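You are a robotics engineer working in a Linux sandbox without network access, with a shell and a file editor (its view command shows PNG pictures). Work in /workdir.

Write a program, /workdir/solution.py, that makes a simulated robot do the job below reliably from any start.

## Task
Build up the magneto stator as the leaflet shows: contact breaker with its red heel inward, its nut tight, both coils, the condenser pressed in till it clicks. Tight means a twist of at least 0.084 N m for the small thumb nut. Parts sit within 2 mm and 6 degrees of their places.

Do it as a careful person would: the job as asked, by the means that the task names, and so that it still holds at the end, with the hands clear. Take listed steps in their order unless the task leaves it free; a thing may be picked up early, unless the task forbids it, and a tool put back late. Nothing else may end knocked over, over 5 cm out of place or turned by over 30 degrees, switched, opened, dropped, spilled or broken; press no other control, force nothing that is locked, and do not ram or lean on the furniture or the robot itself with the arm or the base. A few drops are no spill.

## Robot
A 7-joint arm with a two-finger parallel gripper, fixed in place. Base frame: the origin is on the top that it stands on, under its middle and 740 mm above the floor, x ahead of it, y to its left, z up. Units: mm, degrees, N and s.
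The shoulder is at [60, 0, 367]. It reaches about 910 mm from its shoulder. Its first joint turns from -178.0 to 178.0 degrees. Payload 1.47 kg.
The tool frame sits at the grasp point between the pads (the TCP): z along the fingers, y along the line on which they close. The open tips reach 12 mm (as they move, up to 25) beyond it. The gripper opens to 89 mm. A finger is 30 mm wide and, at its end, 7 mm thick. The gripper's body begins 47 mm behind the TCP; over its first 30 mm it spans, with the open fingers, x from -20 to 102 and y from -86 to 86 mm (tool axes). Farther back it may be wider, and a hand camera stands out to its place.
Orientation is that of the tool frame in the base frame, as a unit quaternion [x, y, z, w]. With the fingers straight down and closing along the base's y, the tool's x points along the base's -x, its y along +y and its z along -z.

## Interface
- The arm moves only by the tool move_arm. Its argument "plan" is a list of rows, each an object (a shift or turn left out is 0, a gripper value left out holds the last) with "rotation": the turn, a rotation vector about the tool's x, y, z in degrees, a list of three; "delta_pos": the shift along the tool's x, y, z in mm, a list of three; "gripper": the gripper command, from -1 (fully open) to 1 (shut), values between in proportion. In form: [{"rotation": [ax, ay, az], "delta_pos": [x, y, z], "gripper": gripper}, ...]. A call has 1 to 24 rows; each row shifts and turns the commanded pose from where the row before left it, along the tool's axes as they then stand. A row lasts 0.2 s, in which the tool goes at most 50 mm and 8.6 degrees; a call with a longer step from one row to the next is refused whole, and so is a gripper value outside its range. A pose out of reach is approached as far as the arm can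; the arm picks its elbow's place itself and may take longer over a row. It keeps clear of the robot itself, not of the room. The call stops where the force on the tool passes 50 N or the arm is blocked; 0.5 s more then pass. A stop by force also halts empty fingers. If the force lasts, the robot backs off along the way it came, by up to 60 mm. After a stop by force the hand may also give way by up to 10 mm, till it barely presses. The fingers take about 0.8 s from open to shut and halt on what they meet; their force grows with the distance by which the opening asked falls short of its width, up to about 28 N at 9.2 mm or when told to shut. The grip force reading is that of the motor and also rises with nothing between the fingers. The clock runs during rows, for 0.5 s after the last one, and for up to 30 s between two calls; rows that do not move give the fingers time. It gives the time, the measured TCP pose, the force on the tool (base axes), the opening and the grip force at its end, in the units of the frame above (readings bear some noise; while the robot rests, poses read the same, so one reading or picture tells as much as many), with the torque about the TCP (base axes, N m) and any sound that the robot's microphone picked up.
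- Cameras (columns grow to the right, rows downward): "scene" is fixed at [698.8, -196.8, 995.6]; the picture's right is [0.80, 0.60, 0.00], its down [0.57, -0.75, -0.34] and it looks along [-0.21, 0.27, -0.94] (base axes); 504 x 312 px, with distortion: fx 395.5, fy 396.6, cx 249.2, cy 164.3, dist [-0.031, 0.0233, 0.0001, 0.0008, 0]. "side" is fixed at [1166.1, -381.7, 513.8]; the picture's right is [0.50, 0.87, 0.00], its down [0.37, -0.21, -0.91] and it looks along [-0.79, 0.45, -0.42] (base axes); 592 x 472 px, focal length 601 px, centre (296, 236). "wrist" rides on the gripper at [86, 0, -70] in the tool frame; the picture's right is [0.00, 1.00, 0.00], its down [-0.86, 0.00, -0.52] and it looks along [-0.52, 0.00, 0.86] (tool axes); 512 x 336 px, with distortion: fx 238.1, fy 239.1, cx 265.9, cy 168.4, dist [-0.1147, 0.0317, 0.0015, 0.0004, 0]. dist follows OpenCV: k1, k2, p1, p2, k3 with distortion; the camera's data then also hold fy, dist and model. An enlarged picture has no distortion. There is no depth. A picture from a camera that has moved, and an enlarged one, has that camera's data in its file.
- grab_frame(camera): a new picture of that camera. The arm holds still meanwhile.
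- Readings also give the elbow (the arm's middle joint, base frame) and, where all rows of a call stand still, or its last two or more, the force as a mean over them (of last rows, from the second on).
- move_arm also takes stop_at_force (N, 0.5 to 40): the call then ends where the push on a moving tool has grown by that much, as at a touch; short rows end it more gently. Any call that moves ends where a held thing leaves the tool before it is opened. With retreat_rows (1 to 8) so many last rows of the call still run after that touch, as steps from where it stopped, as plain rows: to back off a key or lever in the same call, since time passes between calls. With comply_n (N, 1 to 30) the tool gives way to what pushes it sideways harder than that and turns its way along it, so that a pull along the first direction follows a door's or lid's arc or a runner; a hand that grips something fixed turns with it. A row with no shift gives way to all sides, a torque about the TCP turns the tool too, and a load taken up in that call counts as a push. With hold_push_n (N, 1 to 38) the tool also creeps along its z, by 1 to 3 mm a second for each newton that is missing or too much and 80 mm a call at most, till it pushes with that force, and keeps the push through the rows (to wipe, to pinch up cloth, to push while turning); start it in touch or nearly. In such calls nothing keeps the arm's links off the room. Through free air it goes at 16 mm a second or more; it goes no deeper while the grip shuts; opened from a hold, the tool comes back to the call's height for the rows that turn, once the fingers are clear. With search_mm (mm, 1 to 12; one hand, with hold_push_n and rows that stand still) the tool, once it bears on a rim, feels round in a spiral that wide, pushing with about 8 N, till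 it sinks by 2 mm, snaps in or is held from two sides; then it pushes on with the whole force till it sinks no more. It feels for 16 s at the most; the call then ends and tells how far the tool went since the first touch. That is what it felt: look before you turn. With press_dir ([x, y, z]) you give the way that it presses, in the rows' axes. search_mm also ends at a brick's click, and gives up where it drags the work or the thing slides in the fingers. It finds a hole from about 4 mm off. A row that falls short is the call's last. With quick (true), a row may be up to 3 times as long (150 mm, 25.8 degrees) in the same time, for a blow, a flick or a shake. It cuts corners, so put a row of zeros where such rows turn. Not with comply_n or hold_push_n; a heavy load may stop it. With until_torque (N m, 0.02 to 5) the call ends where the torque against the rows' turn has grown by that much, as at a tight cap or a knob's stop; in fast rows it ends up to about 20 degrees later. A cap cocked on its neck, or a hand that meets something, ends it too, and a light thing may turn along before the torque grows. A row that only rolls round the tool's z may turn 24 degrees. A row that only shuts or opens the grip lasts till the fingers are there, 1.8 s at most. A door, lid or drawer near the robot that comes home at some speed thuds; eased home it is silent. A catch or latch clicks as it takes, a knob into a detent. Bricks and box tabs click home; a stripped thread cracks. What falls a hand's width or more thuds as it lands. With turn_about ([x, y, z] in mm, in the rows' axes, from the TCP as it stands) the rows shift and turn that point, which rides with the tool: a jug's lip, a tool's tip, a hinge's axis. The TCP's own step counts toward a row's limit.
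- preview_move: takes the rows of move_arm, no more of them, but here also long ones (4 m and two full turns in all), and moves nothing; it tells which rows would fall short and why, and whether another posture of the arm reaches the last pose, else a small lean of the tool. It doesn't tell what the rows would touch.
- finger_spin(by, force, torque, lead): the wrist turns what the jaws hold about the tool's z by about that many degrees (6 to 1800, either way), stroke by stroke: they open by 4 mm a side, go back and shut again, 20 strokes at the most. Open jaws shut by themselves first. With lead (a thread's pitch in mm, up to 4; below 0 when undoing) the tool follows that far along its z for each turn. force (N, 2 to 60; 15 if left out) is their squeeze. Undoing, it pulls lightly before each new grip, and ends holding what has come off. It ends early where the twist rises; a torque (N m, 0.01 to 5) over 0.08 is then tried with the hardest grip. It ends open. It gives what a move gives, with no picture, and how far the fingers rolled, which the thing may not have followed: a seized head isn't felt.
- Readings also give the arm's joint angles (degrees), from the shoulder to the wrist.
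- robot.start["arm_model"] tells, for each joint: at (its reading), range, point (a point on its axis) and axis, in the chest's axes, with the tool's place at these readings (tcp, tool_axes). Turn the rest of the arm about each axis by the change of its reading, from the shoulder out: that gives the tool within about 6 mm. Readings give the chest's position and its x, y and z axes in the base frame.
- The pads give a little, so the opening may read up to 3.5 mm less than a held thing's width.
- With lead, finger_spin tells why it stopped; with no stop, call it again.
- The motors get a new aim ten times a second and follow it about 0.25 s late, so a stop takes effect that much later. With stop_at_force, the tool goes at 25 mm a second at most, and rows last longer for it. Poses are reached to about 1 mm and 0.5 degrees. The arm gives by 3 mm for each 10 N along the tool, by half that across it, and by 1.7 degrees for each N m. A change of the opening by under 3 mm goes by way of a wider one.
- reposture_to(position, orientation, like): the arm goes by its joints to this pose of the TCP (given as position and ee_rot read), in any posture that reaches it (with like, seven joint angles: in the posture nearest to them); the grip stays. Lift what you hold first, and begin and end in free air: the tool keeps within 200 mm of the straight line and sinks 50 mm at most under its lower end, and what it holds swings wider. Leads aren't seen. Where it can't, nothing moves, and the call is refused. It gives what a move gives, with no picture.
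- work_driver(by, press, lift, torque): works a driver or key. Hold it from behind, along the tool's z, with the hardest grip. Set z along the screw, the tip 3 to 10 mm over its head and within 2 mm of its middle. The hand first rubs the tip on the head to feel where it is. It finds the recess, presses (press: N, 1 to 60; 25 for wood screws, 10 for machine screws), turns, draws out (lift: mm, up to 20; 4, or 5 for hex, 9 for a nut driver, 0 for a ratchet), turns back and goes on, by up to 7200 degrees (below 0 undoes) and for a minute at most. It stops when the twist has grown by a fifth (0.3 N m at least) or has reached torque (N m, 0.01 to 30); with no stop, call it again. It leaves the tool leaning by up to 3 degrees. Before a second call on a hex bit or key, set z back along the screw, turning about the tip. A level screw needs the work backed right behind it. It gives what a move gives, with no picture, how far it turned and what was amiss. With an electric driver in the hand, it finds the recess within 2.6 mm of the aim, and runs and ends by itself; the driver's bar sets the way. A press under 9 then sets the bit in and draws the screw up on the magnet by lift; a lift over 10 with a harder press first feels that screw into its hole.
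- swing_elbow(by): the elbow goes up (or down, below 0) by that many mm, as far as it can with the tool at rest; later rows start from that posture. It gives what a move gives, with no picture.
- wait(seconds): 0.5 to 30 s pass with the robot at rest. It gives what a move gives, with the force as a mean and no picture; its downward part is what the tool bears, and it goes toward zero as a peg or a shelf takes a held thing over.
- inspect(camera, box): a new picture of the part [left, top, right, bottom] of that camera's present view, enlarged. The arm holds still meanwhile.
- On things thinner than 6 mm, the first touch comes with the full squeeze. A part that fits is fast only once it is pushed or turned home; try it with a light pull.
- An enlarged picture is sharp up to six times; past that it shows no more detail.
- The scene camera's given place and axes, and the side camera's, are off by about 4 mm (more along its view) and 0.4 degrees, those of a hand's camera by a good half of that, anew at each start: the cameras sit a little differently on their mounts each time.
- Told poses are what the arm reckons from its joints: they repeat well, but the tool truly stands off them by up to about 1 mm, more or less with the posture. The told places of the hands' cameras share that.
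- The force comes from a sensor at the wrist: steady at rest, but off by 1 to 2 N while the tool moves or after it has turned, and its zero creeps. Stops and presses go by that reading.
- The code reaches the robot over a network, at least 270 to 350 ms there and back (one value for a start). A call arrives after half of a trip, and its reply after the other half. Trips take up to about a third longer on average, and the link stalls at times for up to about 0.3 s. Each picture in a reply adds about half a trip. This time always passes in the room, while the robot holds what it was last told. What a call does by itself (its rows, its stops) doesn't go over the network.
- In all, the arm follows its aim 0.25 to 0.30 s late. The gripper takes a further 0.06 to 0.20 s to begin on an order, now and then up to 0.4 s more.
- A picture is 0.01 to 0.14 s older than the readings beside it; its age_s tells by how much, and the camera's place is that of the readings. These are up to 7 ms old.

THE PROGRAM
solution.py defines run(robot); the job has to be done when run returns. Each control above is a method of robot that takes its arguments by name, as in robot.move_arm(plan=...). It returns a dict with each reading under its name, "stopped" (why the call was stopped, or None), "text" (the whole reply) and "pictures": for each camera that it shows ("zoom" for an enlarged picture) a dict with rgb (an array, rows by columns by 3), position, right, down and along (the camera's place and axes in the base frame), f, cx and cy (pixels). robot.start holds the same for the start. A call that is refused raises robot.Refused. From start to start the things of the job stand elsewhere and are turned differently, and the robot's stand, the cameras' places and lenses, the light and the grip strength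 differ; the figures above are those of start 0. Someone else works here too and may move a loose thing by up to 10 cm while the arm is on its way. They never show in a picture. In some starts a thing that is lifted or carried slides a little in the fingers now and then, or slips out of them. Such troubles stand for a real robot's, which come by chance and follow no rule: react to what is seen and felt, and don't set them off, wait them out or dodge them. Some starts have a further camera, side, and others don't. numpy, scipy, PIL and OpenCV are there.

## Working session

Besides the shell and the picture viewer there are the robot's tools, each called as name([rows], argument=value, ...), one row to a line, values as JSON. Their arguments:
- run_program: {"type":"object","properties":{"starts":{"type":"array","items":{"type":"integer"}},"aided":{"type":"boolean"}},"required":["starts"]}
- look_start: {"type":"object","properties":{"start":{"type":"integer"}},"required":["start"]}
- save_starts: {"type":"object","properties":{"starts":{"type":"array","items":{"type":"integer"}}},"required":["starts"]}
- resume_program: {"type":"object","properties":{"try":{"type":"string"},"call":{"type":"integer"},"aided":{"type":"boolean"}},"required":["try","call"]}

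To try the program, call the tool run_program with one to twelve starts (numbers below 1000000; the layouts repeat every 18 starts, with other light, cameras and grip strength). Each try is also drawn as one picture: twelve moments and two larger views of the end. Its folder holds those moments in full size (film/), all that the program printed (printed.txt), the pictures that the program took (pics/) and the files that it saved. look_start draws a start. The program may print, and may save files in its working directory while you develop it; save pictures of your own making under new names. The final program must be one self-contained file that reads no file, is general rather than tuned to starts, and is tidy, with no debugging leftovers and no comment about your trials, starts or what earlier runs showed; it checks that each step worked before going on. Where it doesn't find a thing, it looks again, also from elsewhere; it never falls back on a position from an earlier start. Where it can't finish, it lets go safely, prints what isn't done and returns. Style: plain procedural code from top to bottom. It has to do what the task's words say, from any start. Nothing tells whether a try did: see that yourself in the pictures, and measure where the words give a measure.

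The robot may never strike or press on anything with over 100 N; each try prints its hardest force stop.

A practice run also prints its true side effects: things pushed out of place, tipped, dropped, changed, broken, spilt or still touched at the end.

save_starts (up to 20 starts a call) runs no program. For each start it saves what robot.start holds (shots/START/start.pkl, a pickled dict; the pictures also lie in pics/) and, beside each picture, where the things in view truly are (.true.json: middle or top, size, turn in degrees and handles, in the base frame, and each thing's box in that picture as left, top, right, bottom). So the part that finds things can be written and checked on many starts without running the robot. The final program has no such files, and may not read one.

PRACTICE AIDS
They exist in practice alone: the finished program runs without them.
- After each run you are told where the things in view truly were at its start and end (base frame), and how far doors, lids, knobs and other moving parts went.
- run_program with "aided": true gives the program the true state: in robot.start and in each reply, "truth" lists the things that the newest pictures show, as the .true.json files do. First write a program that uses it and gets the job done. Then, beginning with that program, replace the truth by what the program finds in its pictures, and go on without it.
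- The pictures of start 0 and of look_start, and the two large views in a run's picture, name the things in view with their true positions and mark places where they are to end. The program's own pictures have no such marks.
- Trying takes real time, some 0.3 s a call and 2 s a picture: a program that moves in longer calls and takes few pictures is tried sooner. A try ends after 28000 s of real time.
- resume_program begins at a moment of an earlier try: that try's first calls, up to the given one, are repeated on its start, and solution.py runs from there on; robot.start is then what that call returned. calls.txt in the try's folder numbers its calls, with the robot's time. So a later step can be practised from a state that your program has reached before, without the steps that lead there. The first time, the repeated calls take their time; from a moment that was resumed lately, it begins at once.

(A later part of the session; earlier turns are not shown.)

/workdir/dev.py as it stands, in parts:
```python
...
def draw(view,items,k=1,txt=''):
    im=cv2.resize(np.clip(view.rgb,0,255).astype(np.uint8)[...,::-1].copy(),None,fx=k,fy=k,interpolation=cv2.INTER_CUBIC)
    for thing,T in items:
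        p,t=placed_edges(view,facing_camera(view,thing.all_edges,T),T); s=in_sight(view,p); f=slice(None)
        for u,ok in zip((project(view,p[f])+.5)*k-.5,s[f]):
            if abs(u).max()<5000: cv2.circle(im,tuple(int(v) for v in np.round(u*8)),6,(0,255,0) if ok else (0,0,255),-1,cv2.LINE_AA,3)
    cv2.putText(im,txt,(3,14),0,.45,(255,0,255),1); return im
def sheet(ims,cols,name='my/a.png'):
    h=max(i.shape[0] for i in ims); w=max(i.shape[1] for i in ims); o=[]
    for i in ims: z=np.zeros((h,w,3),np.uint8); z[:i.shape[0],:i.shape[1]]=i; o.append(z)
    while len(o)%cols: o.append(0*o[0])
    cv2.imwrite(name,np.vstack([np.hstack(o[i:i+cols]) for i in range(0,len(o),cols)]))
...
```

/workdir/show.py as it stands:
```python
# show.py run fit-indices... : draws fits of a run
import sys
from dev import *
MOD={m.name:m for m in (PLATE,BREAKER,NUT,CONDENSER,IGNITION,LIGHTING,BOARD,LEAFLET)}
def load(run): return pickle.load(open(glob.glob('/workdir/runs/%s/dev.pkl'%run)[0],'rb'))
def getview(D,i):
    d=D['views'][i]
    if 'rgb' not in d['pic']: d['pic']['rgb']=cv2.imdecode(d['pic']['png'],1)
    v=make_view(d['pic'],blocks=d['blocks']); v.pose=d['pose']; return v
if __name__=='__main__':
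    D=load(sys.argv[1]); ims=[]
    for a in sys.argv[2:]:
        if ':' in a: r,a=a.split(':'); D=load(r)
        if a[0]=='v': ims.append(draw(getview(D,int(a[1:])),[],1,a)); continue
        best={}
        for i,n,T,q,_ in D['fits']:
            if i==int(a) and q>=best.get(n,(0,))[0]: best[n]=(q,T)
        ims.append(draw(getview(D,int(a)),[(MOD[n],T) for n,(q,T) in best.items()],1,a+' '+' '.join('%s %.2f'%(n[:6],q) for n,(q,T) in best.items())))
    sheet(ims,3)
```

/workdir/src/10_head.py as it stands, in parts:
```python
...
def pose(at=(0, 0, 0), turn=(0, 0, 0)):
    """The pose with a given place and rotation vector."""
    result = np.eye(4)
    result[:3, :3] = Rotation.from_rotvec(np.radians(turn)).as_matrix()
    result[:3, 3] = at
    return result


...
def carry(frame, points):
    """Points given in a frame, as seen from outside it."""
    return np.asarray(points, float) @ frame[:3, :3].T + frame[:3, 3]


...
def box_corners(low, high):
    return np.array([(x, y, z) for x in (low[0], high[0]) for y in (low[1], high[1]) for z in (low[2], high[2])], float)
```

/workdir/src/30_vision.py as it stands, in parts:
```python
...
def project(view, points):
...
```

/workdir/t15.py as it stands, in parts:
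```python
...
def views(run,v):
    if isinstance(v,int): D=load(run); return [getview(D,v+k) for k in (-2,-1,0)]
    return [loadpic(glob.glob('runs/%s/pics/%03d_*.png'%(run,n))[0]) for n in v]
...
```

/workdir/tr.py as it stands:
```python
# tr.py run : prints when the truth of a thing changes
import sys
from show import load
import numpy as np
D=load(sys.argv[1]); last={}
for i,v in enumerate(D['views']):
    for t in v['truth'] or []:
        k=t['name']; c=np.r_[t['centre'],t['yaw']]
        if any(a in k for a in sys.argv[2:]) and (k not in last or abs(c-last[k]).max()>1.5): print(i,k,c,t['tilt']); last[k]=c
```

run_program(starts=[5,7,9,11,12,17], aided=true)

```text
start 5: the program ran to its end; ended at 1362 s after 592 calls; force stops 0; side effects: none; picture: runs/036_start5/film.png
truly, at the start (base frame, mm): stator plate middle [510.0, 107.0, 26.0], turned 12.0 degrees; ignition coil middle [250.0, 197.0, 30.0], turned -169.0 degrees; lighting coil middle [772.0, 112.0, 30.0], turned 53.0 degrees; contact breaker middle [320.0, 135.0, 32.0], turned 15.0 degrees; small thumb nut middle [311.0, 207.0, 31.0], turned 7.0 degrees; condenser middle [703.0, 209.0, 34.0], turned -18.0 degrees; stator fittings board middle [710.0, 146.0, 10.0], turned -5.0 degrees; stator parts board middle [281.0, 163.0, 14.0], turned 8.0 degrees
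truly, at the end (base frame, mm): stator plate middle [510.0, 107.0, 26.0], turned 12.0 degrees; ignition coil middle [645.0, 142.0, 30.0], turned -152.0 degrees; lighting coil middle [772.0, 112.0, 30.0], turned 53.0 degrees; contact breaker middle [516.0, 80.0, 36.0], turned 12.0 degrees; small thumb nut middle [628.0, 105.0, 27.0], turned -155.0 degrees; condenser middle [703.0, 209.0, 34.0], turned -18.0 degrees; stator fittings board middle [710.0, 146.0, 10.0], turned -5.0 degrees; stator leaflet middle [645.0, 384.0, 133.0], turned 8.0 degrees; stator parts board middle [281.0, 163.0, 14.0], turned 8.0 degrees
Not done: thumb nut, condenser, ignition coil, lighting coil. Troubles: there is no place to set the thumb nut down; there is no place to set the thumb nut down; there is no place to set the thumb nut down.

start 7: the program ran to its end; ended at 1059 s after 600 calls; force stops 0; side effects: none; picture: runs/036_start7/film.png
truly, at the start (base frame, mm): stator plate middle [192.0, 439.0, 26.0], turned -93.0 degrees; ignition coil middle [254.0, 711.0, 30.0], turned -37.0 degrees; lighting coil middle [295.0, 159.0, 30.0], turned 176.0 degrees; contact breaker middle [190.0, 644.0, 32.0], turned -110.0 degrees; small thumb nut middle [254.0, 609.0, 31.0], turned -118.0 degrees; condenser middle [236.0, 136.0, 34.0], turned -78.0 degrees; stator leaflet middle [502.0, 330.0, 133.0], turned -88.0 degrees; stator fittings board middle [248.0, 205.0, 10.0], turned -104.0 degrees
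truly, at the end (base frame, mm): stator plate middle [193.0, 439.0, 26.0], turned -93.0 degrees; ignition coil middle [194.0, 467.0, 42.0], turned 87.0 degrees; lighting coil middle [191.0, 411.0, 42.0], turned -93.0 degrees; contact breaker middle [166.0, 440.0, 36.0], turned -93.0 degrees; small thumb nut middle [161.0, 432.0, 56.0], turned 6.0 degrees; condenser middle [226.0, 437.0, 45.0], turned -124.0 degrees; stator fittings board middle [248.0, 205.0, 10.0], turned -104.0 degrees; stator parts board middle [234.0, 659.0, 14.0], turned -118.0 degrees; stator leaflet middle [502.0, 330.0, 133.0], turned -88.0 degrees

start 9: the program ran to its end; ended at 1961 s after 1262 calls; force stops 0; side effects: none; picture: runs/036_start9/film.png
truly, at the start (base frame, mm): stator plate middle [508.0, 132.0, 26.0], turned -170.0 degrees; ignition coil middle [235.0, 140.0, 30.0], turned -55.0 degrees; lighting coil middle [786.0, 61.0, 30.0], turned -86.0 degrees; contact breaker middle [312.0, 86.0, 32.0], turned 4.0 degrees; small thumb nut middle [317.0, 158.0, 31.0], turned -4.0 degrees; condenser middle [669.0, 164.0, 34.0], turned 10.0 degrees
truly, at the end (base frame, mm): stator plate middle [509.0, 132.0, 26.0], turned -170.0 degrees; ignition coil middle [310.0, 221.0, 27.0], turned 86.0 degrees; lighting coil middle [786.0, 61.0, 30.0], turned -86.0 degrees; contact breaker middle [504.0, 158.0, 36.0], turned -171.0 degrees; small thumb nut middle [496.0, 161.0, 56.0], turned 40.0 degrees; condenser middle [514.0, 100.0, 45.0], turned 150.0 degrees; stator leaflet middle [456.0, 359.0, 133.0], turned 3.0 degrees
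Not done: ignition coil, lighting coil. Troubles: the ignition coil is not to be seen; the ignition coil is not to be seen; the ignition coil is not to be seen.

start 11: the program ran to its end; ended at 1187 s after 645 calls; force stops 0; side effects: none; picture: runs/036_start11/film.png
truly, at the start (base frame, mm): stator plate middle [517.0, 153.0, 26.0], turned -6.0 degrees; ignition coil middle [217.0, 240.0, 30.0], turned -177.0 degrees; lighting coil middle [724.0, 247.0, 30.0], turned 97.0 degrees; contact breaker middle [289.0, 147.0, 32.0], turned -1.0 degrees; small thumb nut middle [301.0, 218.0, 31.0], turned -9.0 degrees; condenser middle [683.0, 156.0, 34.0], turned -116.0 degrees; stator parts board middle [260.0, 184.0, 14.0], turned -9.0 degrees; stator leaflet middle [452.0, 427.0, 133.0], turned -6.0 degrees
truly, at the end (base frame, mm): stator plate middle [517.0, 153.0, 26.0], turned -6.0 degrees; ignition coil middle [489.0, 156.0, 42.0], turned 174.0 degrees; lighting coil middle [545.0, 150.0, 42.0], turned -6.0 degrees; contact breaker middle [514.0, 126.0, 36.0], turned -5.0 degrees; small thumb nut middle [522.0, 121.0, 56.0], turned -169.0 degrees; condenser middle [520.0, 186.0, 45.0], turned -148.0 degrees; stator fittings board middle [745.0, 198.0, 10.0], turned 6.0 degrees; stator leaflet middle [452.0, 427.0, 133.0], turned -6.0 degrees; stator parts board middle [260.0, 184.0, 14.0], turned -9.0 degrees

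start 12: the program ran to its end; ended at 835 s after 513 calls; force stops 0; side effects: none; picture: runs/036_start12/film.png
truly, at the start (base frame, mm): stator plate middle [469.0, 100.0, 26.0], turned -107.0 degrees; ignition coil middle [259.0, 340.0, 30.0], turned -85.0 degrees; lighting coil middle [740.0, 258.0, 30.0], turned 133.0 degrees; contact breaker middle [249.0, 232.0, 32.0], turned 12.0 degrees; small thumb nut middle [245.0, 305.0, 31.0], turned 4.0 degrees; condenser middle [633.0, 304.0, 34.0], turned 65.0 degrees; stator fittings board middle [707.0, 247.0, 10.0], turned -15.0 degrees; stator parts board middle [212.0, 262.0, 14.0], turned 4.0 degrees
truly, at the end (base frame, mm): stator plate middle [469.0, 100.0, 26.0], turned -107.0 degrees; ignition coil middle [477.0, 127.0, 42.0], turned 73.0 degrees; lighting coil middle [461.0, 74.0, 42.0], turned -107.0 degrees; contact breaker middle [443.0, 108.0, 36.0], turned -107.0 degrees; small thumb nut middle [437.0, 102.0, 56.0], turned -144.0 degrees; condenser middle [501.0, 91.0, 45.0], turned 151.0 degrees; stator fittings board middle [707.0, 247.0, 10.0], turned -15.0 degrees; stator parts board middle [212.0, 262.0, 14.0], turned 4.0 degrees; stator leaflet middle [360.0, 493.0, 133.0], turned 0.0 degrees

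start 17: the program ran to its end; ended at 1198 s after 663 calls; force stops 0; side effects: none; picture: runs/036_start17/film.png
truly, at the start (base frame, mm): stator plate middle [463.0, 115.0, 26.0], turned 73.0 degrees; ignition coil middle [224.0, 107.0, 30.0], turned 24.0 degrees; lighting coil middle [696.0, 111.0, 30.0], turned 115.0 degrees; contact breaker middle [299.0, 108.0, 32.0], turned 10.0 degrees; small thumb nut middle [298.0, 181.0, 31.0], turned 2.0 degrees; condenser middle [625.0, 228.0, 34.0], turned 141.0 degrees; stator leaflet middle [426.0, 422.0, 133.0], turned -6.0 degrees; stator parts board middle [264.0, 140.0, 14.0], turned 2.0 degrees
truly, at the end (base frame, mm): stator plate middle [463.0, 115.0, 26.0], turned 73.0 degrees; ignition coil middle [455.0, 88.0, 42.0], turned -107.0 degrees; lighting coil middle [471.0, 142.0, 42.0], turned 73.0 degrees; contact breaker middle [489.0, 107.0, 36.0], turned 72.0 degrees; small thumb nut middle [495.0, 114.0, 56.0], turned 86.0 degrees; condenser middle [431.0, 125.0, 45.0], turned 132.0 degrees; stator parts board middle [264.0, 140.0, 14.0], turned 2.0 degrees; stator fittings board middle [685.0, 171.0, 10.0], turned -4.0 degrees; stator leaflet middle [426.0, 422.0, 133.0], turned -6.0 degrees
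```

```bash
cd /workdir && grep -h "TROUBLE\|examine\|IS \|set_down\|drag\|grip \|sighting\|board " runs/036_start5/dev.txt | grep -v "^  >" | cut -c1-128 | awk '/dev drop/{n++} n>=2' | head -56; python3 tr.py 036_start5 nut ignition
```

```text
[v227] TROUBLE dev drop
[v231] sighting wrist 1 0.50 0.60 [ 447.57  130.86   10.     -0.     -0.   -115.  ]
[v232] sighting wrist 2 0.44 0.60 [508.96 104.05  10.     0.     0.     5.  ]
[v236] examine thumb nut 1 0.65 [ 447.71  133.57   15.31   -0.     -0.   -115.11]
[v237] IS thumb nut ([449.0, 134.0, 23.0], 156.0, 90) [447.71 133.57  21.81]
[v237] grip thumb nut 77.18 (0, False, 0, np.float64(33.0), array([  19.,   27.,    0.,  140.,   -0.,   13., -136.]))
[v237] set_down thumb nut 0 7.91 [644.36 105.17  20.     0.    -0.   -95.34] [  10.19   47.78    0.     96.11   -0.03   35.88 -1
[v239] sighting wrist 1 0.69 0.56 [624.62 104.53  10.     0.     0.   -65.  ]
[v240] sighting wrist 2 0.51 0.65 [646.82 130.37  10.     0.     0.     0.  ]
[v244] examine thumb nut 1 0.61 [ 644.76  147.05   26.93   -0.     -0.   -151.89]
[v245] IS thumb nut ([628.0, 105.0, 27.0], -155.0, 90) [644.76 147.05  33.43]
[v245] grip thumb nut 67.16 (0, False, 0, np.float64(33.0), array([  14.,   49.,    0.,   93.,   -0.,   38., -104.]))
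[v245] TROUBLE there is no place to set the thumb nut down
[v245] TROUBLE there is no place to set the thumb nut down
[v245] TROUBLE there is no place to set the thumb nut down
[v245] TROUBLE there is no place to set the thumb nut down
[v245] TROUBLE there is no place to set the thumb nut down
[v245] TROUBLE there is no place to set the thumb nut down
0 ignition coil [ 250.  197.   30. -169.] 0
0 small thumb nut [311. 207.  31.   7.] 0
38 ignition coil [ 232.  100.   30. -143.] 0
126 ignition coil [ 232.  103.   30. -146.] 0
149 ignition coil [ 645.  134.   30. -154.] 0
203 ignition coil [ 645.  131.   30. -145.] 0
215 ignition coil [ 645.  136.   33. -155.] 11
216 ignition coil [ 644.  138.   30. -155.] 0
227 small thumb nut [310. 206.  89.   8.] 1
228 small thumb nut [449. 134.  23. 156.] 90
238 ignition coil [ 646.  139.   30. -155.] 0
238 small thumb nut [ 628.  105.   27. -155.] 90
```

```bash
cd /workdir && grep -h "TROUBLE\|examine\|IS \|set_down\|drag\|grip \|sighting\|board " runs/036_start9/dev.txt | grep -v "^  >" | cut -c1-128 | awk '/dev drop/{n++} n>=4' | head -14; python3 tr.py 036_start9 ignition
```

```text
[v127] TROUBLE dev drop
[v131] sighting wrist 2 0.61 0.45 [312.14 221.77  10.     0.     0.    10.  ]
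[v132] sighting wrist 1 0.30 0.45 [286.94 260.17  10.     0.     0.    85.  ]
[v134] sighting scene 1 0.54 0.45 [320.54 238.57  10.     0.     0.     5.  ]
[v136] sighting wrist 1 0.63 0.47 [313.34 225.37  10.     0.     0.    20.  ]
[v137] sighting wrist 2 0.30 0.47 [441.74 119.77  10.     0.     0.    10.  ]
[v138] sighting wrist 2 0.30 0.47 [361.34 190.57  10.     0.     0.    80.  ]
[v142] examine ignition coil 2 0.47 [ 311.28  220.49    9.91   -0.     -0.   -167.58]
[v142] IS ignition coil ([310.0, 221.0, 27.0], 86.0, 97) False
[v144] sighting scene 1 0.54 0.45 [320.54 238.57  10.     0.     0.     5.  ]
[v146] sighting wrist 2 0.30 0.45 [404.54 261.37  10.     0.     0.    90.  ]
[v156] sighting scene 1 0.54 0.45 [320.54 238.57  10.     0.     0.     5.  ]
[v175] sighting scene 1 0.55 0.45 [320.54 238.57  10.     0.     0.     5.  ]
[v185] sighting wrist 2 0.30 0.45 [445.34 114.97  10.     0.     0.    10.  ]
0 ignition coil [235. 140.  30. -55.] 0
116 ignition coil [ 242.  170.   32. -102.] 10
117 ignition coil [ 242.  173.   30. -138.] 0
127 ignition coil [ 245.  170.   87. -139.] 0
128 ignition coil [310. 221.  27.  86.] 97
```

```bash
cd /workdir && grep -h "TROUBLE\|examine\|IS \|set_down\|drag\|grip \|board " runs/036_start5/dev.txt | grep -v "^  >" | cut -c1-118 | awk '/dev drop/{n++} n<2' | sed 's/contact breaker/CB/' | head -70; python3 tr.py 036_start5 breaker
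```

```text
[v6] board CB 0.76 [314.77 120.08  27.02   0.09   0.04  15.98]
[v6] board thumb nut 0.72 [304.03 195.98  20.     0.06   0.05  10.31]
[v6] board condenser 0.69 [695.38 201.38  19.96  -0.04   0.18 172.53]
[v6] board ignition coil 0.79 [247.28 185.7   20.04  -0.03   0.1  -78.47]
[v6] board lighting coil 0.76 [762.62 103.2   19.95   0.07   0.05 143.66]
[v17] grip CB 6.99 (4, True, 0, 36, array([ 27.,  13.,   0., 162.,   5.,   9.,   6.]))
[v19] grip CB 5.61 (4, True, 0, 36, array([ 28.,  14.,   0., 160.,   5.,  10.,   8.]))
[v21] grip CB 5.63 (4, True, 0, 36, array([ 28.,  14.,   0., 160.,   5.,  10.,   8.]))
[v23] TROUBLE dev drop
[v36] examine CB 6 0.55 [249.94 208.35  19.98   0.     0.   -87.3 ]
[v37] IS CB ([418.0, 181.0, 13.0], -180.0, 90) [249.94 208.35  34.79]
[v37] grip CB 156.37 (25, False, 55, np.float64(41.55361941517099), array([ 11.,  29.,   0., 169., -52., 
[v37] set_down CB 55 17.56 [642.1  131.68  24.1  -44.96 -41.62 -86.36] [ 23.41  59.54   0.    73.35 -29.1
[v37] TROUBLE reposture_to was refused: it found no way there; nothing moved
[v37] set_down CB 0 11.02 [226.99 109.94  20.    -0.     0.   -52.7 ] [ 18.98  10.35   0.   166.51  65.72
[v49] examine CB 5 0.53 [216.11  95.42  -0.04   0.     0.   -39.94]
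[v50] IS CB ([418.0, 181.0, 13.0], -180.0, 90) [216.11  95.42  12.38]
[v50] grip CB inf False
[v50] drag CB 300 False
[v50] grip CB inf False
[v57] examine CB 5 0.46 [228.8   86.44  -0.05   0.     0.   120.82]
[v57] IS CB ([418.0, 181.0, 13.0], -180.0, 90) False
[v68] examine CB 5 0.54 [216.16  96.21   0.02   0.     0.   -49.9 ]
[v69] IS CB ([418.0, 181.0, 13.0], -180.0, 90) [216.16  96.21  12.44]
[v69] grip CB inf False
[v69] drag CB 300 False
[v69] grip CB inf False
[v78] examine CB 5 0.47 [240.57  94.78  19.95   0.     0.   127.35]
[v78] IS CB ([418.0, 181.0, 13.0], -180.0, 90) False
[v87] examine CB 5 0.53 [221.11  97.03  -0.07   0.     0.   -49.08]
[v88] IS CB ([418.0, 181.0, 13.0], -180.0, 90) [221.11  97.03  12.35]
[v88] grip CB inf False
[v88] drag CB 300 False
[v88] grip CB inf False
[v98] examine CB 5 0.52 [231.01  90.25   4.72   0.     0.   -56.71]
[v99] IS CB ([418.0, 181.0, 13.0], -180.0, 90) [231.01  90.25  17.14]
[v99] grip CB inf False
[v99] drag CB 300 False
[v99] grip CB inf False
[v108] examine CB 5 0.49 [220.9   99.82   0.02   0.     0.   -48.02]
[v108] IS CB ([418.0, 181.0, 13.0], -180.0, 90) False
[v124] examine CB 5 0.55 [224.25 106.61  10.24   0.     0.   -56.6 ]
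[v125] IS CB ([418.0, 181.0, 13.0], -180.0, 90) [224.25 106.61  22.67]
[v125] grip CB 119.97 (20, False, 0, np.float64(43.26154054831258), array([ 31.,   9.,   0., 169.,  82., 
[v125] set_down CB 0 8.51 [227.41 109.89  20.     0.    -0.   -52.67] [ 30.62   6.01   0.   169.8   72.87
[v135] examine CB 5 0.55 [223.67 110.18  10.48   0.     0.   -56.82]
[v136] IS CB ([418.0, 181.0, 13.0], -180.0, 90) [223.67 110.18  22.9 ]
[v136] grip CB 119.79 (20, False, 0, np.float64(22.0), array([ 34.,  11.,   0., 166.,   1.,  23.,   0.]))
[v136] TROUBLE something is in the way of gripping the CB
[v147] examine CB 5 0.53 [224.98 109.74  11.78   0.     0.   -59.23]
[v148] IS CB ([418.0, 181.0, 13.0], -180.0, 90) [224.98 109.74  24.2 ]
[v148] grip CB 118.36 (20, False, 0, np.float64(43.26154054831258), array([ 21.,  10.,  15., 168., -80., 
[v148] set_down CB 0 16.14 [643.03 143.78  20.    -0.     0.   -64.41] [ 18.44  47.53   0.    95.4  -32.1
[v159] examine CB 6 0.44 [649.96 123.62  15.96   0.     0.   117.2 ]
[v159] IS CB ([418.0, 181.0, 13.0], -180.0, 90) False
[v177] examine CB 6 0.40 [643.41 139.03  19.93   0.     0.   -72.99]
[v177] IS CB ([418.0, 181.0, 13.0], -180.0, 90) False
[v201] examine CB 6 0.61 [421.54 180.99  -0.06   0.     0.   -88.75]
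[v202] IS CB ([418.0, 181.0, 13.0], -180.0, 90) [421.54 180.99  14.76]
[v202] grip CB 1.69 (25, False, 55, np.float64(41.55361941517099), array([ 21.,  29.,   0., 138.,  79.,  
[v202] set_down CB 55 11.81 [642.6   93.74  24.1  -45.39 -41.35 -87.18] [ 19.9   57.53   0.    77.45 -30.
[v213] examine CB 0 0.68 [645.51  96.63  25.37  16.72 -20.5   82.73]
[v214] IS CB ([641.0, 95.0, 33.0], 87.0, 33) [641.47  95.01  29.86]
[v214] grip CB 11.36 (16, True, 0, 36, array([   5.,   45.,    0.,  101.,   30.,   33., -104.]))
[v223] grip thumb nut 0.02 (0, True, 0, 25, array([ 40.,  16.,   0., 157.,  -0.,   7.,  -5.]))
[v225] grip thumb nut 0.00 (0, True, 0, 25, array([ 39.,  16.,   0., 157.,  -0.,   7.,  -6.]))
0 contact breaker [320. 135.  32.  15.] 0
23 contact breaker [323. 135.  82.  15.] 0
24 contact breaker [ 418.  181.   13. -180.] 90
203 contact breaker [641.  95.  33.  87.] 33
215 contact breaker [642.  96.  32.  84.] 28
216 contact breaker [639.  80.  84.  84.] 28
217 contact breaker [517.  81.  84.  13.] 0
219 contact breaker [517.  80.  60.  13.] 1
221 contact breaker [516.  80.  41.  13.] 1
222 contact breaker [516.  80.  36.  12.] 0
```

```bash
cd /workdir && awk '/\[v23\] TROUBLE/{f=1} /\[v38\]/{f=0} f' runs/036_start5/dev.txt | grep -v "^  >" | cut -c1-170; cat > shm.py <<'E'
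# shm.py run views... : views with masks
import sys
from show import *
D=load(sys.argv[1]); ims=[]
for a in sys.argv[2:]:
    v=getview(D,int(a)); im=draw(v,[],1,a)
    for F,lo,hi in v.blocks[8:]:
        P=carry(F,box_corners(lo,hi))
        if (((P-v.pose[:3,3])@v.pose[:3,2])>10).all(): cv2.polylines(im,[cv2.convexHull(project(v,P).clip(-3000,3000).astype(np.int32))],True,(0,255,0),1)
    ims.append(im)
sheet(ims,3)
E
python3 shm.py 036_start5 26 27 28 33 34 35 36 200 201
```

```text
[v23] TROUBLE dev drop
[v25] TRUTH [('ignition ', [250.0, 197.0, 30.0], -169.0, 0), ('lighting ', [772.0, 112.0, 30.0], 53.0, 0), ('contact b', [418.0, 181.0, 13.0], -180.0, 90), ('small thu', 
[v27] sighting wrist 5 0.56 0.51 [ 262.19  195.26   10.     -0.     -0.   -170.  ]
[v28] sighting wrist 6 0.45 0.62 [ 256.91  213.18   10.     -0.     -0.   -165.  ]
[v29] sighting wrist 5 0.38 0.62 [210.89 238.23  10.     0.     0.   -80.  ]
[v30] sighting wrist 5 0.38 0.62 [295.54 249.13  10.     0.     0.   -80.  ]
[v31] sighting wrist 6 0.38 0.62 [230.4  239.06  10.     0.     0.   105.  ]
[v32] sighting wrist 6 0.37 0.62 [278.37 245.37  10.     0.     0.   105.  ]
[v33] spot thumb nut 22 0.66 [310.62 207.05  19.34   0.06   0.01   3.09]
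[v33] spot ignition coil 22 0.77 [253.72 196.7   20.04   0.02   0.02 -79.01]
[v36] identify contact breaker [(0, 0.05), (0, 0.06), (0, 0.13), (0, 0.15), (0, 0.22), (0, 0.22), (0, 0.23), (0, 0.24), (1, 0.06), (1, 0.06), (1, 0.12), (1, 0.12), (1, 0.
[v36] examine contact breaker 6 0.55 [249.94 208.35  19.98   0.     0.   -87.3 ]
[v37] spot stator plate 120 0.64 [508.46 105.13  -0.35  -0.23  -0.12  12.9 ]
[v37] IS contact breaker ([418.0, 181.0, 13.0], -180.0, 90) [249.94 208.35  34.79]
[v37] grip contact breaker 156.37 (25, False, 55, np.float64(41.55361941517099), array([ 11.,  29.,   0., 169., -52., -32., 147.]))
[v37] set_down contact breaker 55 17.56 [642.1  131.68  24.1  -44.96 -41.62 -86.36] [ 23.41  59.54   0.    73.35 -29.19  65.19 134.36]
[v37] TROUBLE reposture_to was refused: it found no way there; nothing moved
[v37] set_down contact breaker 0 11.02 [226.99 109.94  20.    -0.     0.   -52.7 ] [ 18.98  10.35   0.   166.51  65.72  26.14   6.5 ]
[v39] TRUTH [('ignition ', [232.0, 100.0, 30.0], -143.0, 0), ('lighting ', [772.0, 112.0, 30.0], 53.0, 0), ('contact b', [418.0, 181.0, 13.0], -180.0, 90), ('small thu', 
[v41] sighting wrist 5 0.55 0.55 [226.99  97.75  10.     0.     0.    30.  ]
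[v42] sighting wrist 6 0.41 0.61 [243.31 113.37  10.     0.     0.    85.  ]
[v43] sighting wrist 6 0.38 0.61 [200.37 237.9   10.     0.     0.   115.  ]
[v44] sighting wrist 6 0.34 0.61 [222.7  240.48  10.     0.     0.   115.  ]
[v45] sighting wrist 0 0.31 0.61 [211.73 123.4   10.     0.     0.   130.  ]
[v49] identify contact breaker [(0, 0.25), (0, 0.22), (0, 0.18), (0, 0.17), (0, 0.19), (0, 0.2), (0, 0.34), (0, 0.28), (1, 0.29), (1, 0.27), (1, 0.27), (1, 0.29), (1, 0.1
[v49] examine contact breaker 5 0.53 [216.11  95.42  -0.04   0.     0.   -39.94]
[v50] spot stator plate 120 0.66 [509.14 104.86  -0.08  -0.36   0.1   12.07]
[v50] IS contact breaker ([418.0, 181.0, 13.0], -180.0, 90) [216.11  95.42  12.38]
[v50] grip contact breaker inf False
[v50] drag contact breaker 300 False
[v50] grip contact breaker inf False
[v52] sighting wrist 5 0.57 0.61 [225.3   97.93  10.     0.     0.    25.  ]
[v53] sighting wrist 5 0.36 0.61 [ 247.01  105.45   10.     -0.     -0.   -100.  ]
[v54] spot ignition coil 22 0.17 [232.24 210.65  20.06   0.02   0.01  88.55]
[v57] identify contact breaker [(0, 0.2), (0, 0.19), (0, 0.26), (0, 0.23), (0, 0.23), (0, 0.23), (0, 0.24), (0, 0.23), (1, 0.23), (1, 0.22), (1, 0.24), (1, 0.23), (1, 0.2
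[v57] examine contact breaker 5 0.46 [228.8   86.44  -0.05   0.     0.   120.82]
[v57] IS contact breaker ([418.0, 181.0, 13.0], -180.0, 90) False
[v59] sighting scene 6 0.55 0.49 [232.31  95.42  10.     0.     0.    35.  ]
[v60] sighting scene 5 0.45 0.49 [ 242.51   79.82   10.     -0.     -0.   -150.  ]
[v61] sighting scene 5 0.44 0.49 [211.31  96.62  10.     0.     0.    50.  ]
[v62] sighting scene 5 0.40 0.49 [223.31  80.42  10.     0.     0.    50.  ]
[v63] sighting scene 6 0.39 0.49 [ 300.11  201.62   10.     -0.     -0.   -150.  ]
[v64] sighting scene 0 0.35 0.49 [203.5  120.64  10.     0.     0.   125.  ]
[v68] identify contact breaker [(0, 0.18), (0, 0.2), (0, 0.24), (0, 0.23), (0, 0.27), (0, 0.28), (0, 0.26), (0, 0.24), (1, 0.29), (1, 0.26), (1, 0.28), (1, 0.26), (1, 0.2
[v68] examine contact breaker 5 0.54 [216.16  96.21   0.02   0.     0.   -49.9 ]
[v69] spot stator plate 120 0.70 [509.3  105.58   0.4   -0.13  -0.08  12.26]
[v69] IS contact breaker ([418.0, 181.0, 13.0], -180.0, 90) [216.16  96.21  12.44]
[v69] grip contact breaker inf False
[v69] drag contact breaker 300 False
[v69] grip contact breaker inf False
[v71] sighting wrist 5 0.56 0.58 [226.19  97.88  10.     0.     0.    25.  ]
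[v72] sighting wrist 6 0.49 0.64 [ 219.46  113.53   10.     -0.     -0.   -110.  ]
[v73] sighting wrist 6 0.40 0.64 [243.38 111.88  10.     0.     0.    75.  ]
[v74] sighting wrist 5 0.35 0.64 [ 248.76   97.04   10.     -0.     -0.   -135.  ]
[v78] identify contact breaker [(0, 0.27), (0, 0.27), (0, 0.26), (0, 0.28), (0, 0.21), (0, 0.19), (0, 0.34), (0, 0.28), (1, 0.26), (1, 0.24), (1, 0.21), (1, 0.22), (1, 0.
[v78] examine contact breaker 5 0.47 [240.57  94.78  19.95   0.     0.   127.35]
[v78] IS contact breaker ([418.0, 181.0, 13.0], -180.0, 90) False
[v80] sighting scene 6 0.56 0.49 [231.76  95.61  10.     0.     0.    35.  ]
[v81] sighting scene 5 0.46 0.49 [ 241.36   82.41   10.     -0.     -0.   -160.  ]
[v82] sighting scene 6 0.40 0.49 [ 299.56  201.21   10.     -0.     -0.   -145.  ]
[v83] sighting scene 0 0.34 0.49 [203.56 120.81  10.     0.     0.   120.  ]
[v87] identify contact breaker [(0, 0.21), (0, 0.22), (0, 0.23), (0, 0.22), (0, 0.26), (0, 0.26), (0, 0.24), (0, 0.23), (1, 0.21), (1, 0.22), (1, 0.24), (1, 0.22), (1, 0.
[v87] examine contact breaker 5 0.53 [221.11  97.03  -0.07   0.     0.   -49.08]
[v88] spot stator plate 120 0.69 [508.86 105.52   0.61  -0.09  -0.09  12.27]
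[v88] IS contact breaker ([418.0, 181.0, 13.0], -180.0, 90) [221.11  97.03  12.35]
[v88] grip contact breaker inf False
[v88] drag contact breaker 300 False
[v88] grip contact breaker inf False
[v90] sighting wrist 5 0.56 0.56 [227.01  97.87  10.     0.     0.    25.  ]
[v91] sighting wrist 6 0.49 0.63 [ 220.28  113.65   10.     -0.     -0.   -110.  ]
[v92] sighting wrist 6 0.36 0.63 [243.55 112.82  10.     0.     0.   165.  ]
[v93] sighting wrist 5 0.34 0.63 [ 249.75   94.5    10.     -0.     -0.   -140.  ]
[v94] sighting wrist 1 0.30 0.63 [208.96 127.4   10.    -0.    -0.   -90.  ]
[v98] identify contact breaker [(0, 0.19), (0, 0.2), (0, 0.27), (0, 0.26), (0, 0.2), (0, 0.19), (0, 0.23), (0, 0.23), (1, 0.27), (1, 0.26), (1, 0.21), (1, 0.19), (1, 0.28
[v98] examine contact breaker 5 0.52 [231.01  90.25   4.72   0.     0.   -56.71]
[v99] spot stator plate 120 0.64 [508.27 105.95   0.62  -0.23   0.11  12.29]
[v99] IS contact breaker ([418.0, 181.0, 13.0], -180.0, 90) [231.01  90.25  17.14]
[v99] grip contact breaker inf False
[v99] drag contact breaker 300 False
[v99] grip contact breaker inf False
[v101] sighting wrist 5 0.56 0.64 [ 226.84   95.25   10.     -0.     -0.   -135.  ]
[v102] sighting wrist 6 0.48 0.64 [ 220.33  114.08   10.     -0.     -0.   -110.  ]
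[v103] sighting wrist 5 0.35 0.64 [ 249.33   96.08   10.     -0.     -0.   -135.  ]
[v104] sighting wrist 5 0.34 0.64 [236.01 116.07  10.     0.     0.    15.  ]
[v108] identify contact breaker [(0, 0.12), (0, 0.13), (0, 0.09), (0, 0.08), (0, 0.25), (0, 0.23), (0, 0.27), (0, 0.23), (1, 0.1), (1, 0.1), (1, 0.12), (1, 0.11), (1, 0.2
[v108] examine contact breaker 5 0.49 [220.9   99.82   0.02   0.     0.   -48.02]
[v108] IS contact breaker ([418.0, 181.0, 13.0], -180.0, 90) False
[v110] sighting scene 5 0.47 0.45 [211.21  96.25  10.     0.     0.    50.  ]
[v111] sighting scene 6 0.43 0.45 [ 223.21  108.25   10.     -0.     -0.   -135.  ]
[v112] sighting scene 6 0.41 0.45 [ 300.01  201.25   10.     -0.     -0.   -150.  ]
[v113] sighting scene 0 0.34 0.45 [203.41 120.85  10.     0.     0.   125.  ]
[v115] sighting wrist 6 0.56 0.46 [ 240.01  100.45   10.     -0.     -0.   -155.  ]
[v116] sighting wrist 5 0.44 0.50 [230.41 116.14  10.     0.     0.    30.  ]
[v117] sighting wrist 6 0.43 0.50 [ 316.81  131.05   10.     -0.     -0.   -170.  ]
[v118] sighting wrist 5 0.39 0.50 [221.38  98.68  10.     0.     0.   180.  ]
[v119] sighting wrist 6 0.35 0.50 [ 186.01  104.05   10.     -0.     -0.   -175.  ]
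[v120] sighting wrist 1 0.33 0.50 [255.4   68.36  10.     0.     0.   -50.  ]
[v124] identify contact breaker [(0, 0.19), (0, 0.19), (0, 0.2), (0, 0.19), (0, 0.2), (0, 0.19), (0, 0.33), (0, 0.26), (1, 0.26), (1, 0.25), (1, 0.18), (1, 0.17), (1, 0.2
[v124] examine contact breaker 5 0.55 [224.25 106.61  10.24   0.     0.   -56.6 ]
[v125] spot stator plate 120 0.67 [508.59 105.83   0.66  -0.24   0.09  12.38]
[v125] IS contact breaker ([418.0, 181.0, 13.0], -180.0, 90) [224.25 106.61  22.67]
[v125] grip contact breaker 119.97 (20, False, 0, np.float64(43.26154054831258), array([ 31.,   9.,   0., 169.,  82.,  20.,   6.]))
[v125] set_down contact breaker 0 8.51 [227.41 109.89  20.     0.    -0.   -52.67] [ 30.62   6.01   0.   169.8   72.87  20.85  11.17]
[v127] sighting wrist 5 0.55 0.60 [226.54 100.29  10.     0.     0.    20.  ]
[v128] sighting wrist 6 0.38 0.60 [205.89 239.05  10.     0.     0.   115.  ]
[v129] sighting wrist 5 0.37 0.60 [ 248.36   98.54   10.     -0.     -0.   -140.  ]
[v130] sighting wrist 6 0.34 0.65 [239.47 120.22  10.     0.     0.   175.  ]
[v131] sighting wrist 0 0.30 0.65 [213.92 126.99  10.     0.     0.   125.  ]
[v135] identify contact breaker [(0, 0.25), (0, 0.24), (0, 0.22), (0, 0.24), (0, 0.27), (0, 0.24), (0, 0.22), (0, 0.21), (1, 0.24), (1, 0.26), (1, 0.25), (1, 0.23), (1, 0
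[v135] examine contact breaker 5 0.55 [223.67 110.18  10.48   0.     0.   -56.82]
[v136] spot stator plate 120 0.66 [508.4  105.96   0.67  -0.26   0.09  12.21]
[v136] IS contact breaker ([418.0, 181.0, 13.0], -180.0, 90) [223.67 110.18  22.9 ]
[v136] grip contact breaker 119.79 (20, False, 0, np.float64(22.0), array([ 34.,  11.,   0., 166.,   1.,  23.,   0.]))
[v136] TROUBLE something is in the way of gripping the contact breaker
[v138] TRUTH [('ignition ', [232.0, 103.0, 30.0], -146.0, 0), ('lighting ', [772.0, 112.0, 30.0], 53.0, 0), ('contact b', [418.0, 181.0, 13.0], -180.0, 90), ('small thu',
[v140] sighting wrist 5 0.54 0.61 [226.28  99.72  10.     0.     0.    20.  ]
[v141] sighting wrist 6 0.39 0.65 [241.71 117.91  10.     0.     0.   170.  ]
[v142] sighting wrist 6 0.37 0.65 [196.17 238.23  10.     0.     0.   115.  ]
[v143] sighting wrist 6 0.37 0.65 [221.95 240.81  10.     0.     0.   115.  ]
[v147] identify contact breaker [(0, 0.18), (0, 0.19), (0, 0.17), (0, 0.2), (0, 0.2), (0, 0.19), (0, 0.28), (0, 0.27), (1, 0.2), (1, 0.18), (1, 0.18), (1, 0.21), (1, 0.2)
[v147] examine contact breaker 5 0.53 [224.98 109.74  11.78   0.     0.   -59.23]
[v148] spot stator plate 120 0.67 [508.53 105.69   0.72  -0.26   0.08  12.29]
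[v148] IS contact breaker ([418.0, 181.0, 13.0], -180.0, 90) [224.98 109.74  24.2 ]
[v148] grip contact breaker 118.36 (20, False, 0, np.float64(43.26154054831258), array([ 21.,  10.,  15., 168., -80.,  23.,  -5.]))
[v148] set_down contact breaker 0 16.14 [643.03 143.78  20.    -0.     0.   -64.41] [ 18.44  47.53   0.    95.4  -32.12  39.07 -71.59]
[v150] sighting wrist 6 0.54 0.59 [651.62 136.42  10.     0.     0.    30.  ]
[v151] sighting wrist 5 0.45 0.59 [539.59 171.2   10.     0.     0.   -80.  ]
[v152] sighting wrist 6 0.44 0.59 [643.03 117.41  10.     0.     0.   -45.  ]
[v153] sighting wrist 1 0.43 0.59 [537.82 103.11  10.     0.     0.   -10.  ]
[v154] sighting wrist 0 0.42 0.59 [ 533.94  119.9    10.     -0.     -0.   -145.  ]
[v155] sighting wrist 5 0.39 0.59 [558.28 174.94  10.     0.     0.   105.  ]
[v159] identify contact breaker [(0, 0.2), (0, 0.19), (0, 0.16), (0, 0.16), (0, 0.2), (0, 0.21), (0, 0.27), (0, 0.28), (1, 0.2), (1, 0.19), (1, 0.14), (1, 0.16), (1, 0.2)
[v159] examine contact breaker 6 0.44 [649.96 123.62  15.96   0.     0.   117.2 ]
[v159] IS contact breaker ([418.0, 181.0, 13.0], -180.0, 90) False
[v161] sighting scene 6 0.44 0.45 [592.15  80.87  10.     0.     0.    -5.  ]
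[v162] sighting scene 6 0.37 0.45 [531.09  52.19  10.     0.     0.   -60.  ]
[v163] sighting scene 5 0.35 0.45 [ 582.63  259.94   10.     -0.     -0.   -165.  ]
[v164] sighting scene 6 0.33 0.45 [512.59  45.71  10.     0.     0.   100.  ]
[v165] sighting scene 0 0.32 0.45 [612.99  68.68  10.     0.     0.    -5.  ]
[v166] sighting scene 1 0.31 0.45 [652.42  99.66  10.     0.     0.     5.  ]
[v168] sighting wrist 6 0.44 0.45 [ 637.21  137.31   10.     -0.     -0.   -145.  ]
[v169] sighting wrist 5 0.38 0.46 [656.18 138.52  10.     0.     0.     0.  ]
[v170] sighting wrist 6 0.37 0.46 [ 540.17  150.9    10.     -0.     -0.   -125.  ]
[v171] sighting wrist 3 0.35 0.46 [553.19 120.51  10.     0.     0.    25.  ]
[v172] sighting wrist 1 0.32 0.46 [538.85 110.41  10.     0.     0.   -60.  ]
[v173] sighting wrist 0 0.32 0.46 [632.82 229.57  10.     0.     0.   175.  ]
[v174] spot condenser 22 0.63 [703.87 208.2   19.78  -0.11   0.03  -3.28]
[v177] identify contact breaker [(0, 0.32), (0, 0.31), (0, 0.31), (0, 0.32), (0, 0.2), (0, 0.21), (0, 0.23), (0, 0.22), (1, 0.22), (1, 0.22), (1, 0.21), (1, 0.21), (1, 0.
[v177] examine contact breaker 6 0.40 [643.41 139.03  19.93   0.     0.   -72.99]
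[v177] IS contact breaker ([418.0, 181.0, 13.0], -180.0, 90) False
[v179] sighting scene 6 0.42 0.45 [592.15  78.09  10.     0.     0.    -5.  ]
[v180] sighting scene 5 0.38 0.45 [746.18 161.44  10.     0.     0.   170.  ]
[v181] sighting scene 6 0.36 0.45 [531.09  52.19  10.     0.     0.   -60.  ]
[v182] sighting scene 5 0.35 0.45 [512.93  46.2   10.     0.     0.   105.  ]
[v183] sighting scene 5 0.35 0.45 [ 582.63  265.52   10.     -0.     -0.   -165.  ]
[v184] sighting scene 0 0.32 0.45 [612.99  68.68  10.     0.     0.    -5.  ]
[v186] sighting wrist 2 0.46 0.45 [ 551.61  110.73   10.     -0.     -0.   -175.  ]
[v187] sighting wrist 6 0.42 0.45 [615.32 159.02  10.     0.     0.   175.  ]
[v188] sighting wrist 5 0.42 0.45 [609.39 187.22  10.     0.     0.   175.  ]
[v189] sighting wrist 6 0.42 0.45 [611.16 206.82  10.     0.     0.   175.  ]
[v190] sighting wrist 0 0.41 0.45 [ 538.81  123.65   10.     -0.     -0.   -145.  ]
[v191] sighting wrist 0 0.35 0.45 [560.38 123.65  10.     0.     0.   100.  ]
[v193] sighting wrist 6 0.48 0.53 [435.43 176.18  10.     0.     0.    75.  ]
[v194] sighting wrist 6 0.46 0.53 [322.63 201.38  10.     0.     0.    65.  ]
[v195] sighting wrist 6 0.44 0.53 [469.03  93.38  10.     0.     0.    30.  ]
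[v196] sighting wrist 5 0.39 0.53 [510.43 161.18  10.    -0.    -0.   -95.  ]
[v197] sighting wrist 1 0.32 0.53 [317.23 133.58  10.     0.     0.   100.  ]
[v201] identify contact breaker [(0, 0.19), (0, 0.19), (0, 0.18), (0, 0.15), (0, 0.27), (0, 0.26), (0, 0.19), (0, 0.19), (1, 0.28), (1, 0.26), (1, 0.28), (1, 0.26), (1, 0
[v201] examine contact breaker 6 0.61 [421.54 180.99  -0.06   0.     0.   -88.75]
[v202] spot stator plate 120 0.59 [509.03 106.47   0.19  -0.26  -0.09  12.29]
[v202] IS contact breaker ([418.0, 181.0, 13.0], -180.0, 90) [421.54 180.99  14.76]
[v202] grip contact breaker 1.69 (25, False, 55, np.float64(41.55361941517099), array([ 21.,  29.,   0., 138.,  79.,  24.,  33.]))
[v202] set_down contact breaker 55 11.81 [642.6   93.74  24.1  -45.39 -41.35 -87.18] [ 19.9   57.53   0.    77.45 -30.47  62.79 133.66]
[v204] sighting wrist 0 0.71 0.45 [640.08  93.11  10.     0.     0.    90.  ]
[v205] sighting wrist 6 0.52 0.49 [652.2  137.54  10.     0.     0.    40.  ]
[v206] sighting wrist 0 0.49 0.49 [626.88  78.02  10.     0.     0.   -30.  ]
[v207] sighting wrist 1 0.49 0.49 [ 618.7    98.77   10.     -0.     -0.   -115.  ]
[v208] sighting wrist 5 0.48 0.49 [641.38 117.42  10.     0.     0.   130.  ]
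[v209] sighting wrist 5 0.46 0.49 [641.99 149.59  10.     0.     0.    50.  ]
[v213] identify contact breaker [(0, 0.54), (0, 0.34), (0, 0.54), (0, 0.33), (0, 0.3), (0, 0.23), (0, 0.5), (0, 0.32), (1, 0.29), (1, 0.25), (1, 0.22), (1, 0.17), (1, 0.2
[v213] examine contact breaker 0 0.68 [645.51  96.63  25.37  16.72 -20.5   82.73]
[v214] spot stator plate 120 0.85 [510.4  106.73   0.43  -0.08  -0.07  12.26]
[v214] IS contact breaker ([641.0, 95.0, 33.0], 87.0, 33) [641.47  95.01  29.86]
[v214] grip contact breaker 11.36 (16, True, 0, 36, array([   5.,   45.,    0.,  101.,   30.,   33., -104.]))
[v215] held contact breaker 0.81 [ 0.95 -0.78  1.65 -1.04 -4.41 -0.28]
[v216] held contact breaker 0.84 [-0.05 -0.56 -0.14 -0.23  0.05  0.06]
[v217] held contact breaker 0.78 [-0.1   0.41 -0.43  0.07  0.46  0.09]
[v218] spot stator plate 6 0.76 [510.48 105.9    0.23  -0.06  -0.05  12.3 ]
[v219] held contact breaker 0.79 [ 0.03  0.05  0.19  0.11  0.05 -0.01]
[v220] spot stator plate 3 0.69 [510.32 105.88   0.25  -0.17   0.13  12.47]
[v220] AL 22.00 [ 0.42  0.04 21.9 ] [0.1, -0.2, -0.2]
[v220] AL 21.00 [ 0.12 -0.06 20.9 ] [0.1, 0.1, -0.1]
[v220] AL 20.00 [ 0.12 -0.06 19.8 ] [0.1, 0.0, -0.2]
[v220] AL 19.30 [ 0.02 -0.06 18.6 ] [0.1, -0.1, -0.1]
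[v220] AL 18.70 [ 0.12 -0.06 18.8 ] [-0.1, 0.0, -0.1]
[v220] ST 17.70 [-0.18 -0.06 17.9 ] [ 0.4 -0.1  0.1] [-0.4   0.09  0.  ] True
[v220] ST 16.70 [ 0.02 -0.06 16.7 ] [-0.4 -0.1 -0.3] [-0.4   0.09  0.  ] True
[v220] ST 15.70 [-0.08  0.14 15.7 ] [0.2 0.2 0.1] [-0.4   0.09  0.  ] True
[v220] ST 14.70 [ 0.02  0.24 15.7 ] [-1.1  0.   2.6] [-0.54  0.09  0.  ] True
[v220] ST 13.70 [-0.18  0.34 15.5 ] [-2.4 -0.3  5.3] [-0.84  0.06  0.  ] True
[v220] ST 12.70 [-0.28  0.34 15.3 ] [-2.5 -0.3  5.5] [-1.15  0.02  0.  ] True
[v220] ST 11.00 [-0.78  0.04 10.7 ] [-0.9  0.2  0. ] [-1.26  0.04  0.  ] True
[v220] ST 9.00 [-0.88  0.04  9.2 ] [ 0.1  0.1 -0.1] [-1.26  0.04  0.  ] True
[v220] ST 7.00 [-0.88  0.24  6.8 ] [0.2 0.1 0. ] [-1.26  0.04  0.  ] True
[v220] ST 5.00 [-0.98 -0.16  4.5 ] [0.  0.1 0. ] [-1.26  0.04  0.  ] True
[v221] held contact breaker 0.74 [-0.01 -0.04  0.12 -0.04 -0.1  -0.  ]
[v221] on contact breaker [-0.99 -0.1   4.83] 0.37 False
[v222] spot stator plate 6 0.75 [510.3  106.06   0.24  -0.1   -0.08  12.25]
[v223] height contact breaker 0.78 [-0.02 -0.02  0.41 -0.55 -0.81 -0.07] [0.78, 0.78, 0.25, 0.28, 0.27, 0.34]
[v223] grip thumb nut 0.02 (0, True, 0, 25, array([ 40.,  16.,   0., 157.,  -0.,   7.,  -5.]))
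[v224] spot ignition coil 22 0.16 [268.52 221.3   20.1    0.06   0.01 150.56]
[v224] spot thumb nut 25 0.64 [309.64 205.96  19.12  -0.03   0.04  -1.41]
[v225] spot thumb nut 3 0.69 [310.1  206.26  19.73   0.08  -0.18  -3.83]
[v225] grip thumb nut 0.00 (0, True, 0, 25, array([ 39.,  16.,   0., 157.,  -0.,   7.,  -6.]))
[v226] held thumb nut 0.74 [-0.06 -0.54  0.14 -0.57 -0.05  0.01]
[v227] held thumb nut 0.64 [ 0.09 -0.05 -0.86  0.14  0.53 -0.  ]
[v227] TROUBLE dev drop
[v229] TRUTH [('ignition ', [644.0, 138.0, 30.0], -155.0, 0), ('lighting ', [772.0, 112.0, 30.0], 53.0, 0), ('contact b', [516.0, 80.0, 36.0], 12.0, 0), ('small thu', [44
[v231] sighting wrist 1 0.50 0.60 [ 447.57  130.86   10.     -0.     -0.   -115.  ]
[v232] sighting wrist 2 0.44 0.60 [508.96 104.05  10.     0.     0.     5.  ]
[v236] identify thumb nut [(0, 0.37), (0, 0.37), (0, 0.34), (0, 0.22), (1, 0.65), (1, 0.54), (1, 0.64), (1, 0.55), (1, 0.41), (1, 0.35), (1, 0.48), (1, 0.38), (2, 0.37), 
[v236] examine thumb nut 1 0.65 [ 447.71  133.57   15.31   -0.     -0.   -115.11]
[v237] spot stator plate 120 0.63 [509.23 105.9    0.3   -0.35  -0.07  12.17]
[v237] IS thumb nut ([449.0, 134.0, 23.0], 156.0, 90) [447.71 133.57  21.81]
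[v237] grip thumb nut 77.18 (0, False, 0, np.float64(33.0), array([  19.,   27.,    0.,  140.,   -0.,   13., -136.]))
[v237] set_down thumb nut 0 7.91 [644.36 105.17  20.     0.    -0.   -95.34] [  10.19   47.78    0.     96.11   -0.03   35.88 -164.38]
[v239] sighting wrist 1 0.69 0.56 [624.62 104.53  10.     0.     0.   -65.  ]
[v240] sighting wrist 2 0.51 0.65 [646.82 130.37  10.     0.     0.     0.  ]
[v241] spot condenser 22 0.66 [703.97 208.66  19.59  -0.11   0.09  -0.49]
[v244] identify thumb nut [(0, 0.18), (0, 0.18), (0, 0.22), (0, 0.38), (1, 0.61), (1, 0.56), (1, 0.59), (1, 0.6), (1, 0.44), (1, 0.4), (1, 0.54), (1, 0.55), (2, 0.32), (2
[v244] examine thumb nut 1 0.61 [ 644.76  147.05   26.93   -0.     -0.   -151.89]
[v245] spot stator plate 120 0.81 [510.34 106.68   0.43  -0.05  -0.05  12.23]
[v245] IS thumb nut ([628.0, 105.0, 27.0], -155.0, 90) [644.76 147.05  33.43]
[v245] grip thumb nut 67.16 (0, False, 0, np.float64(33.0), array([  14.,   49.,    0.,   93.,   -0.,   38., -104.]))
[v245] TROUBLE there is no place to set the thumb nut down
[v245] TROUBLE there is no place to set the thumb nut down
[v245] TROUBLE there is no place to set the thumb nut down
[v245] TROUBLE there is no place to set the thumb nut down
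[v245] TROUBLE there is no place to set the thumb nut down
[v245] TROUBLE there is no place to set the thumb nut down
cpu 596.6 wall 1981
```

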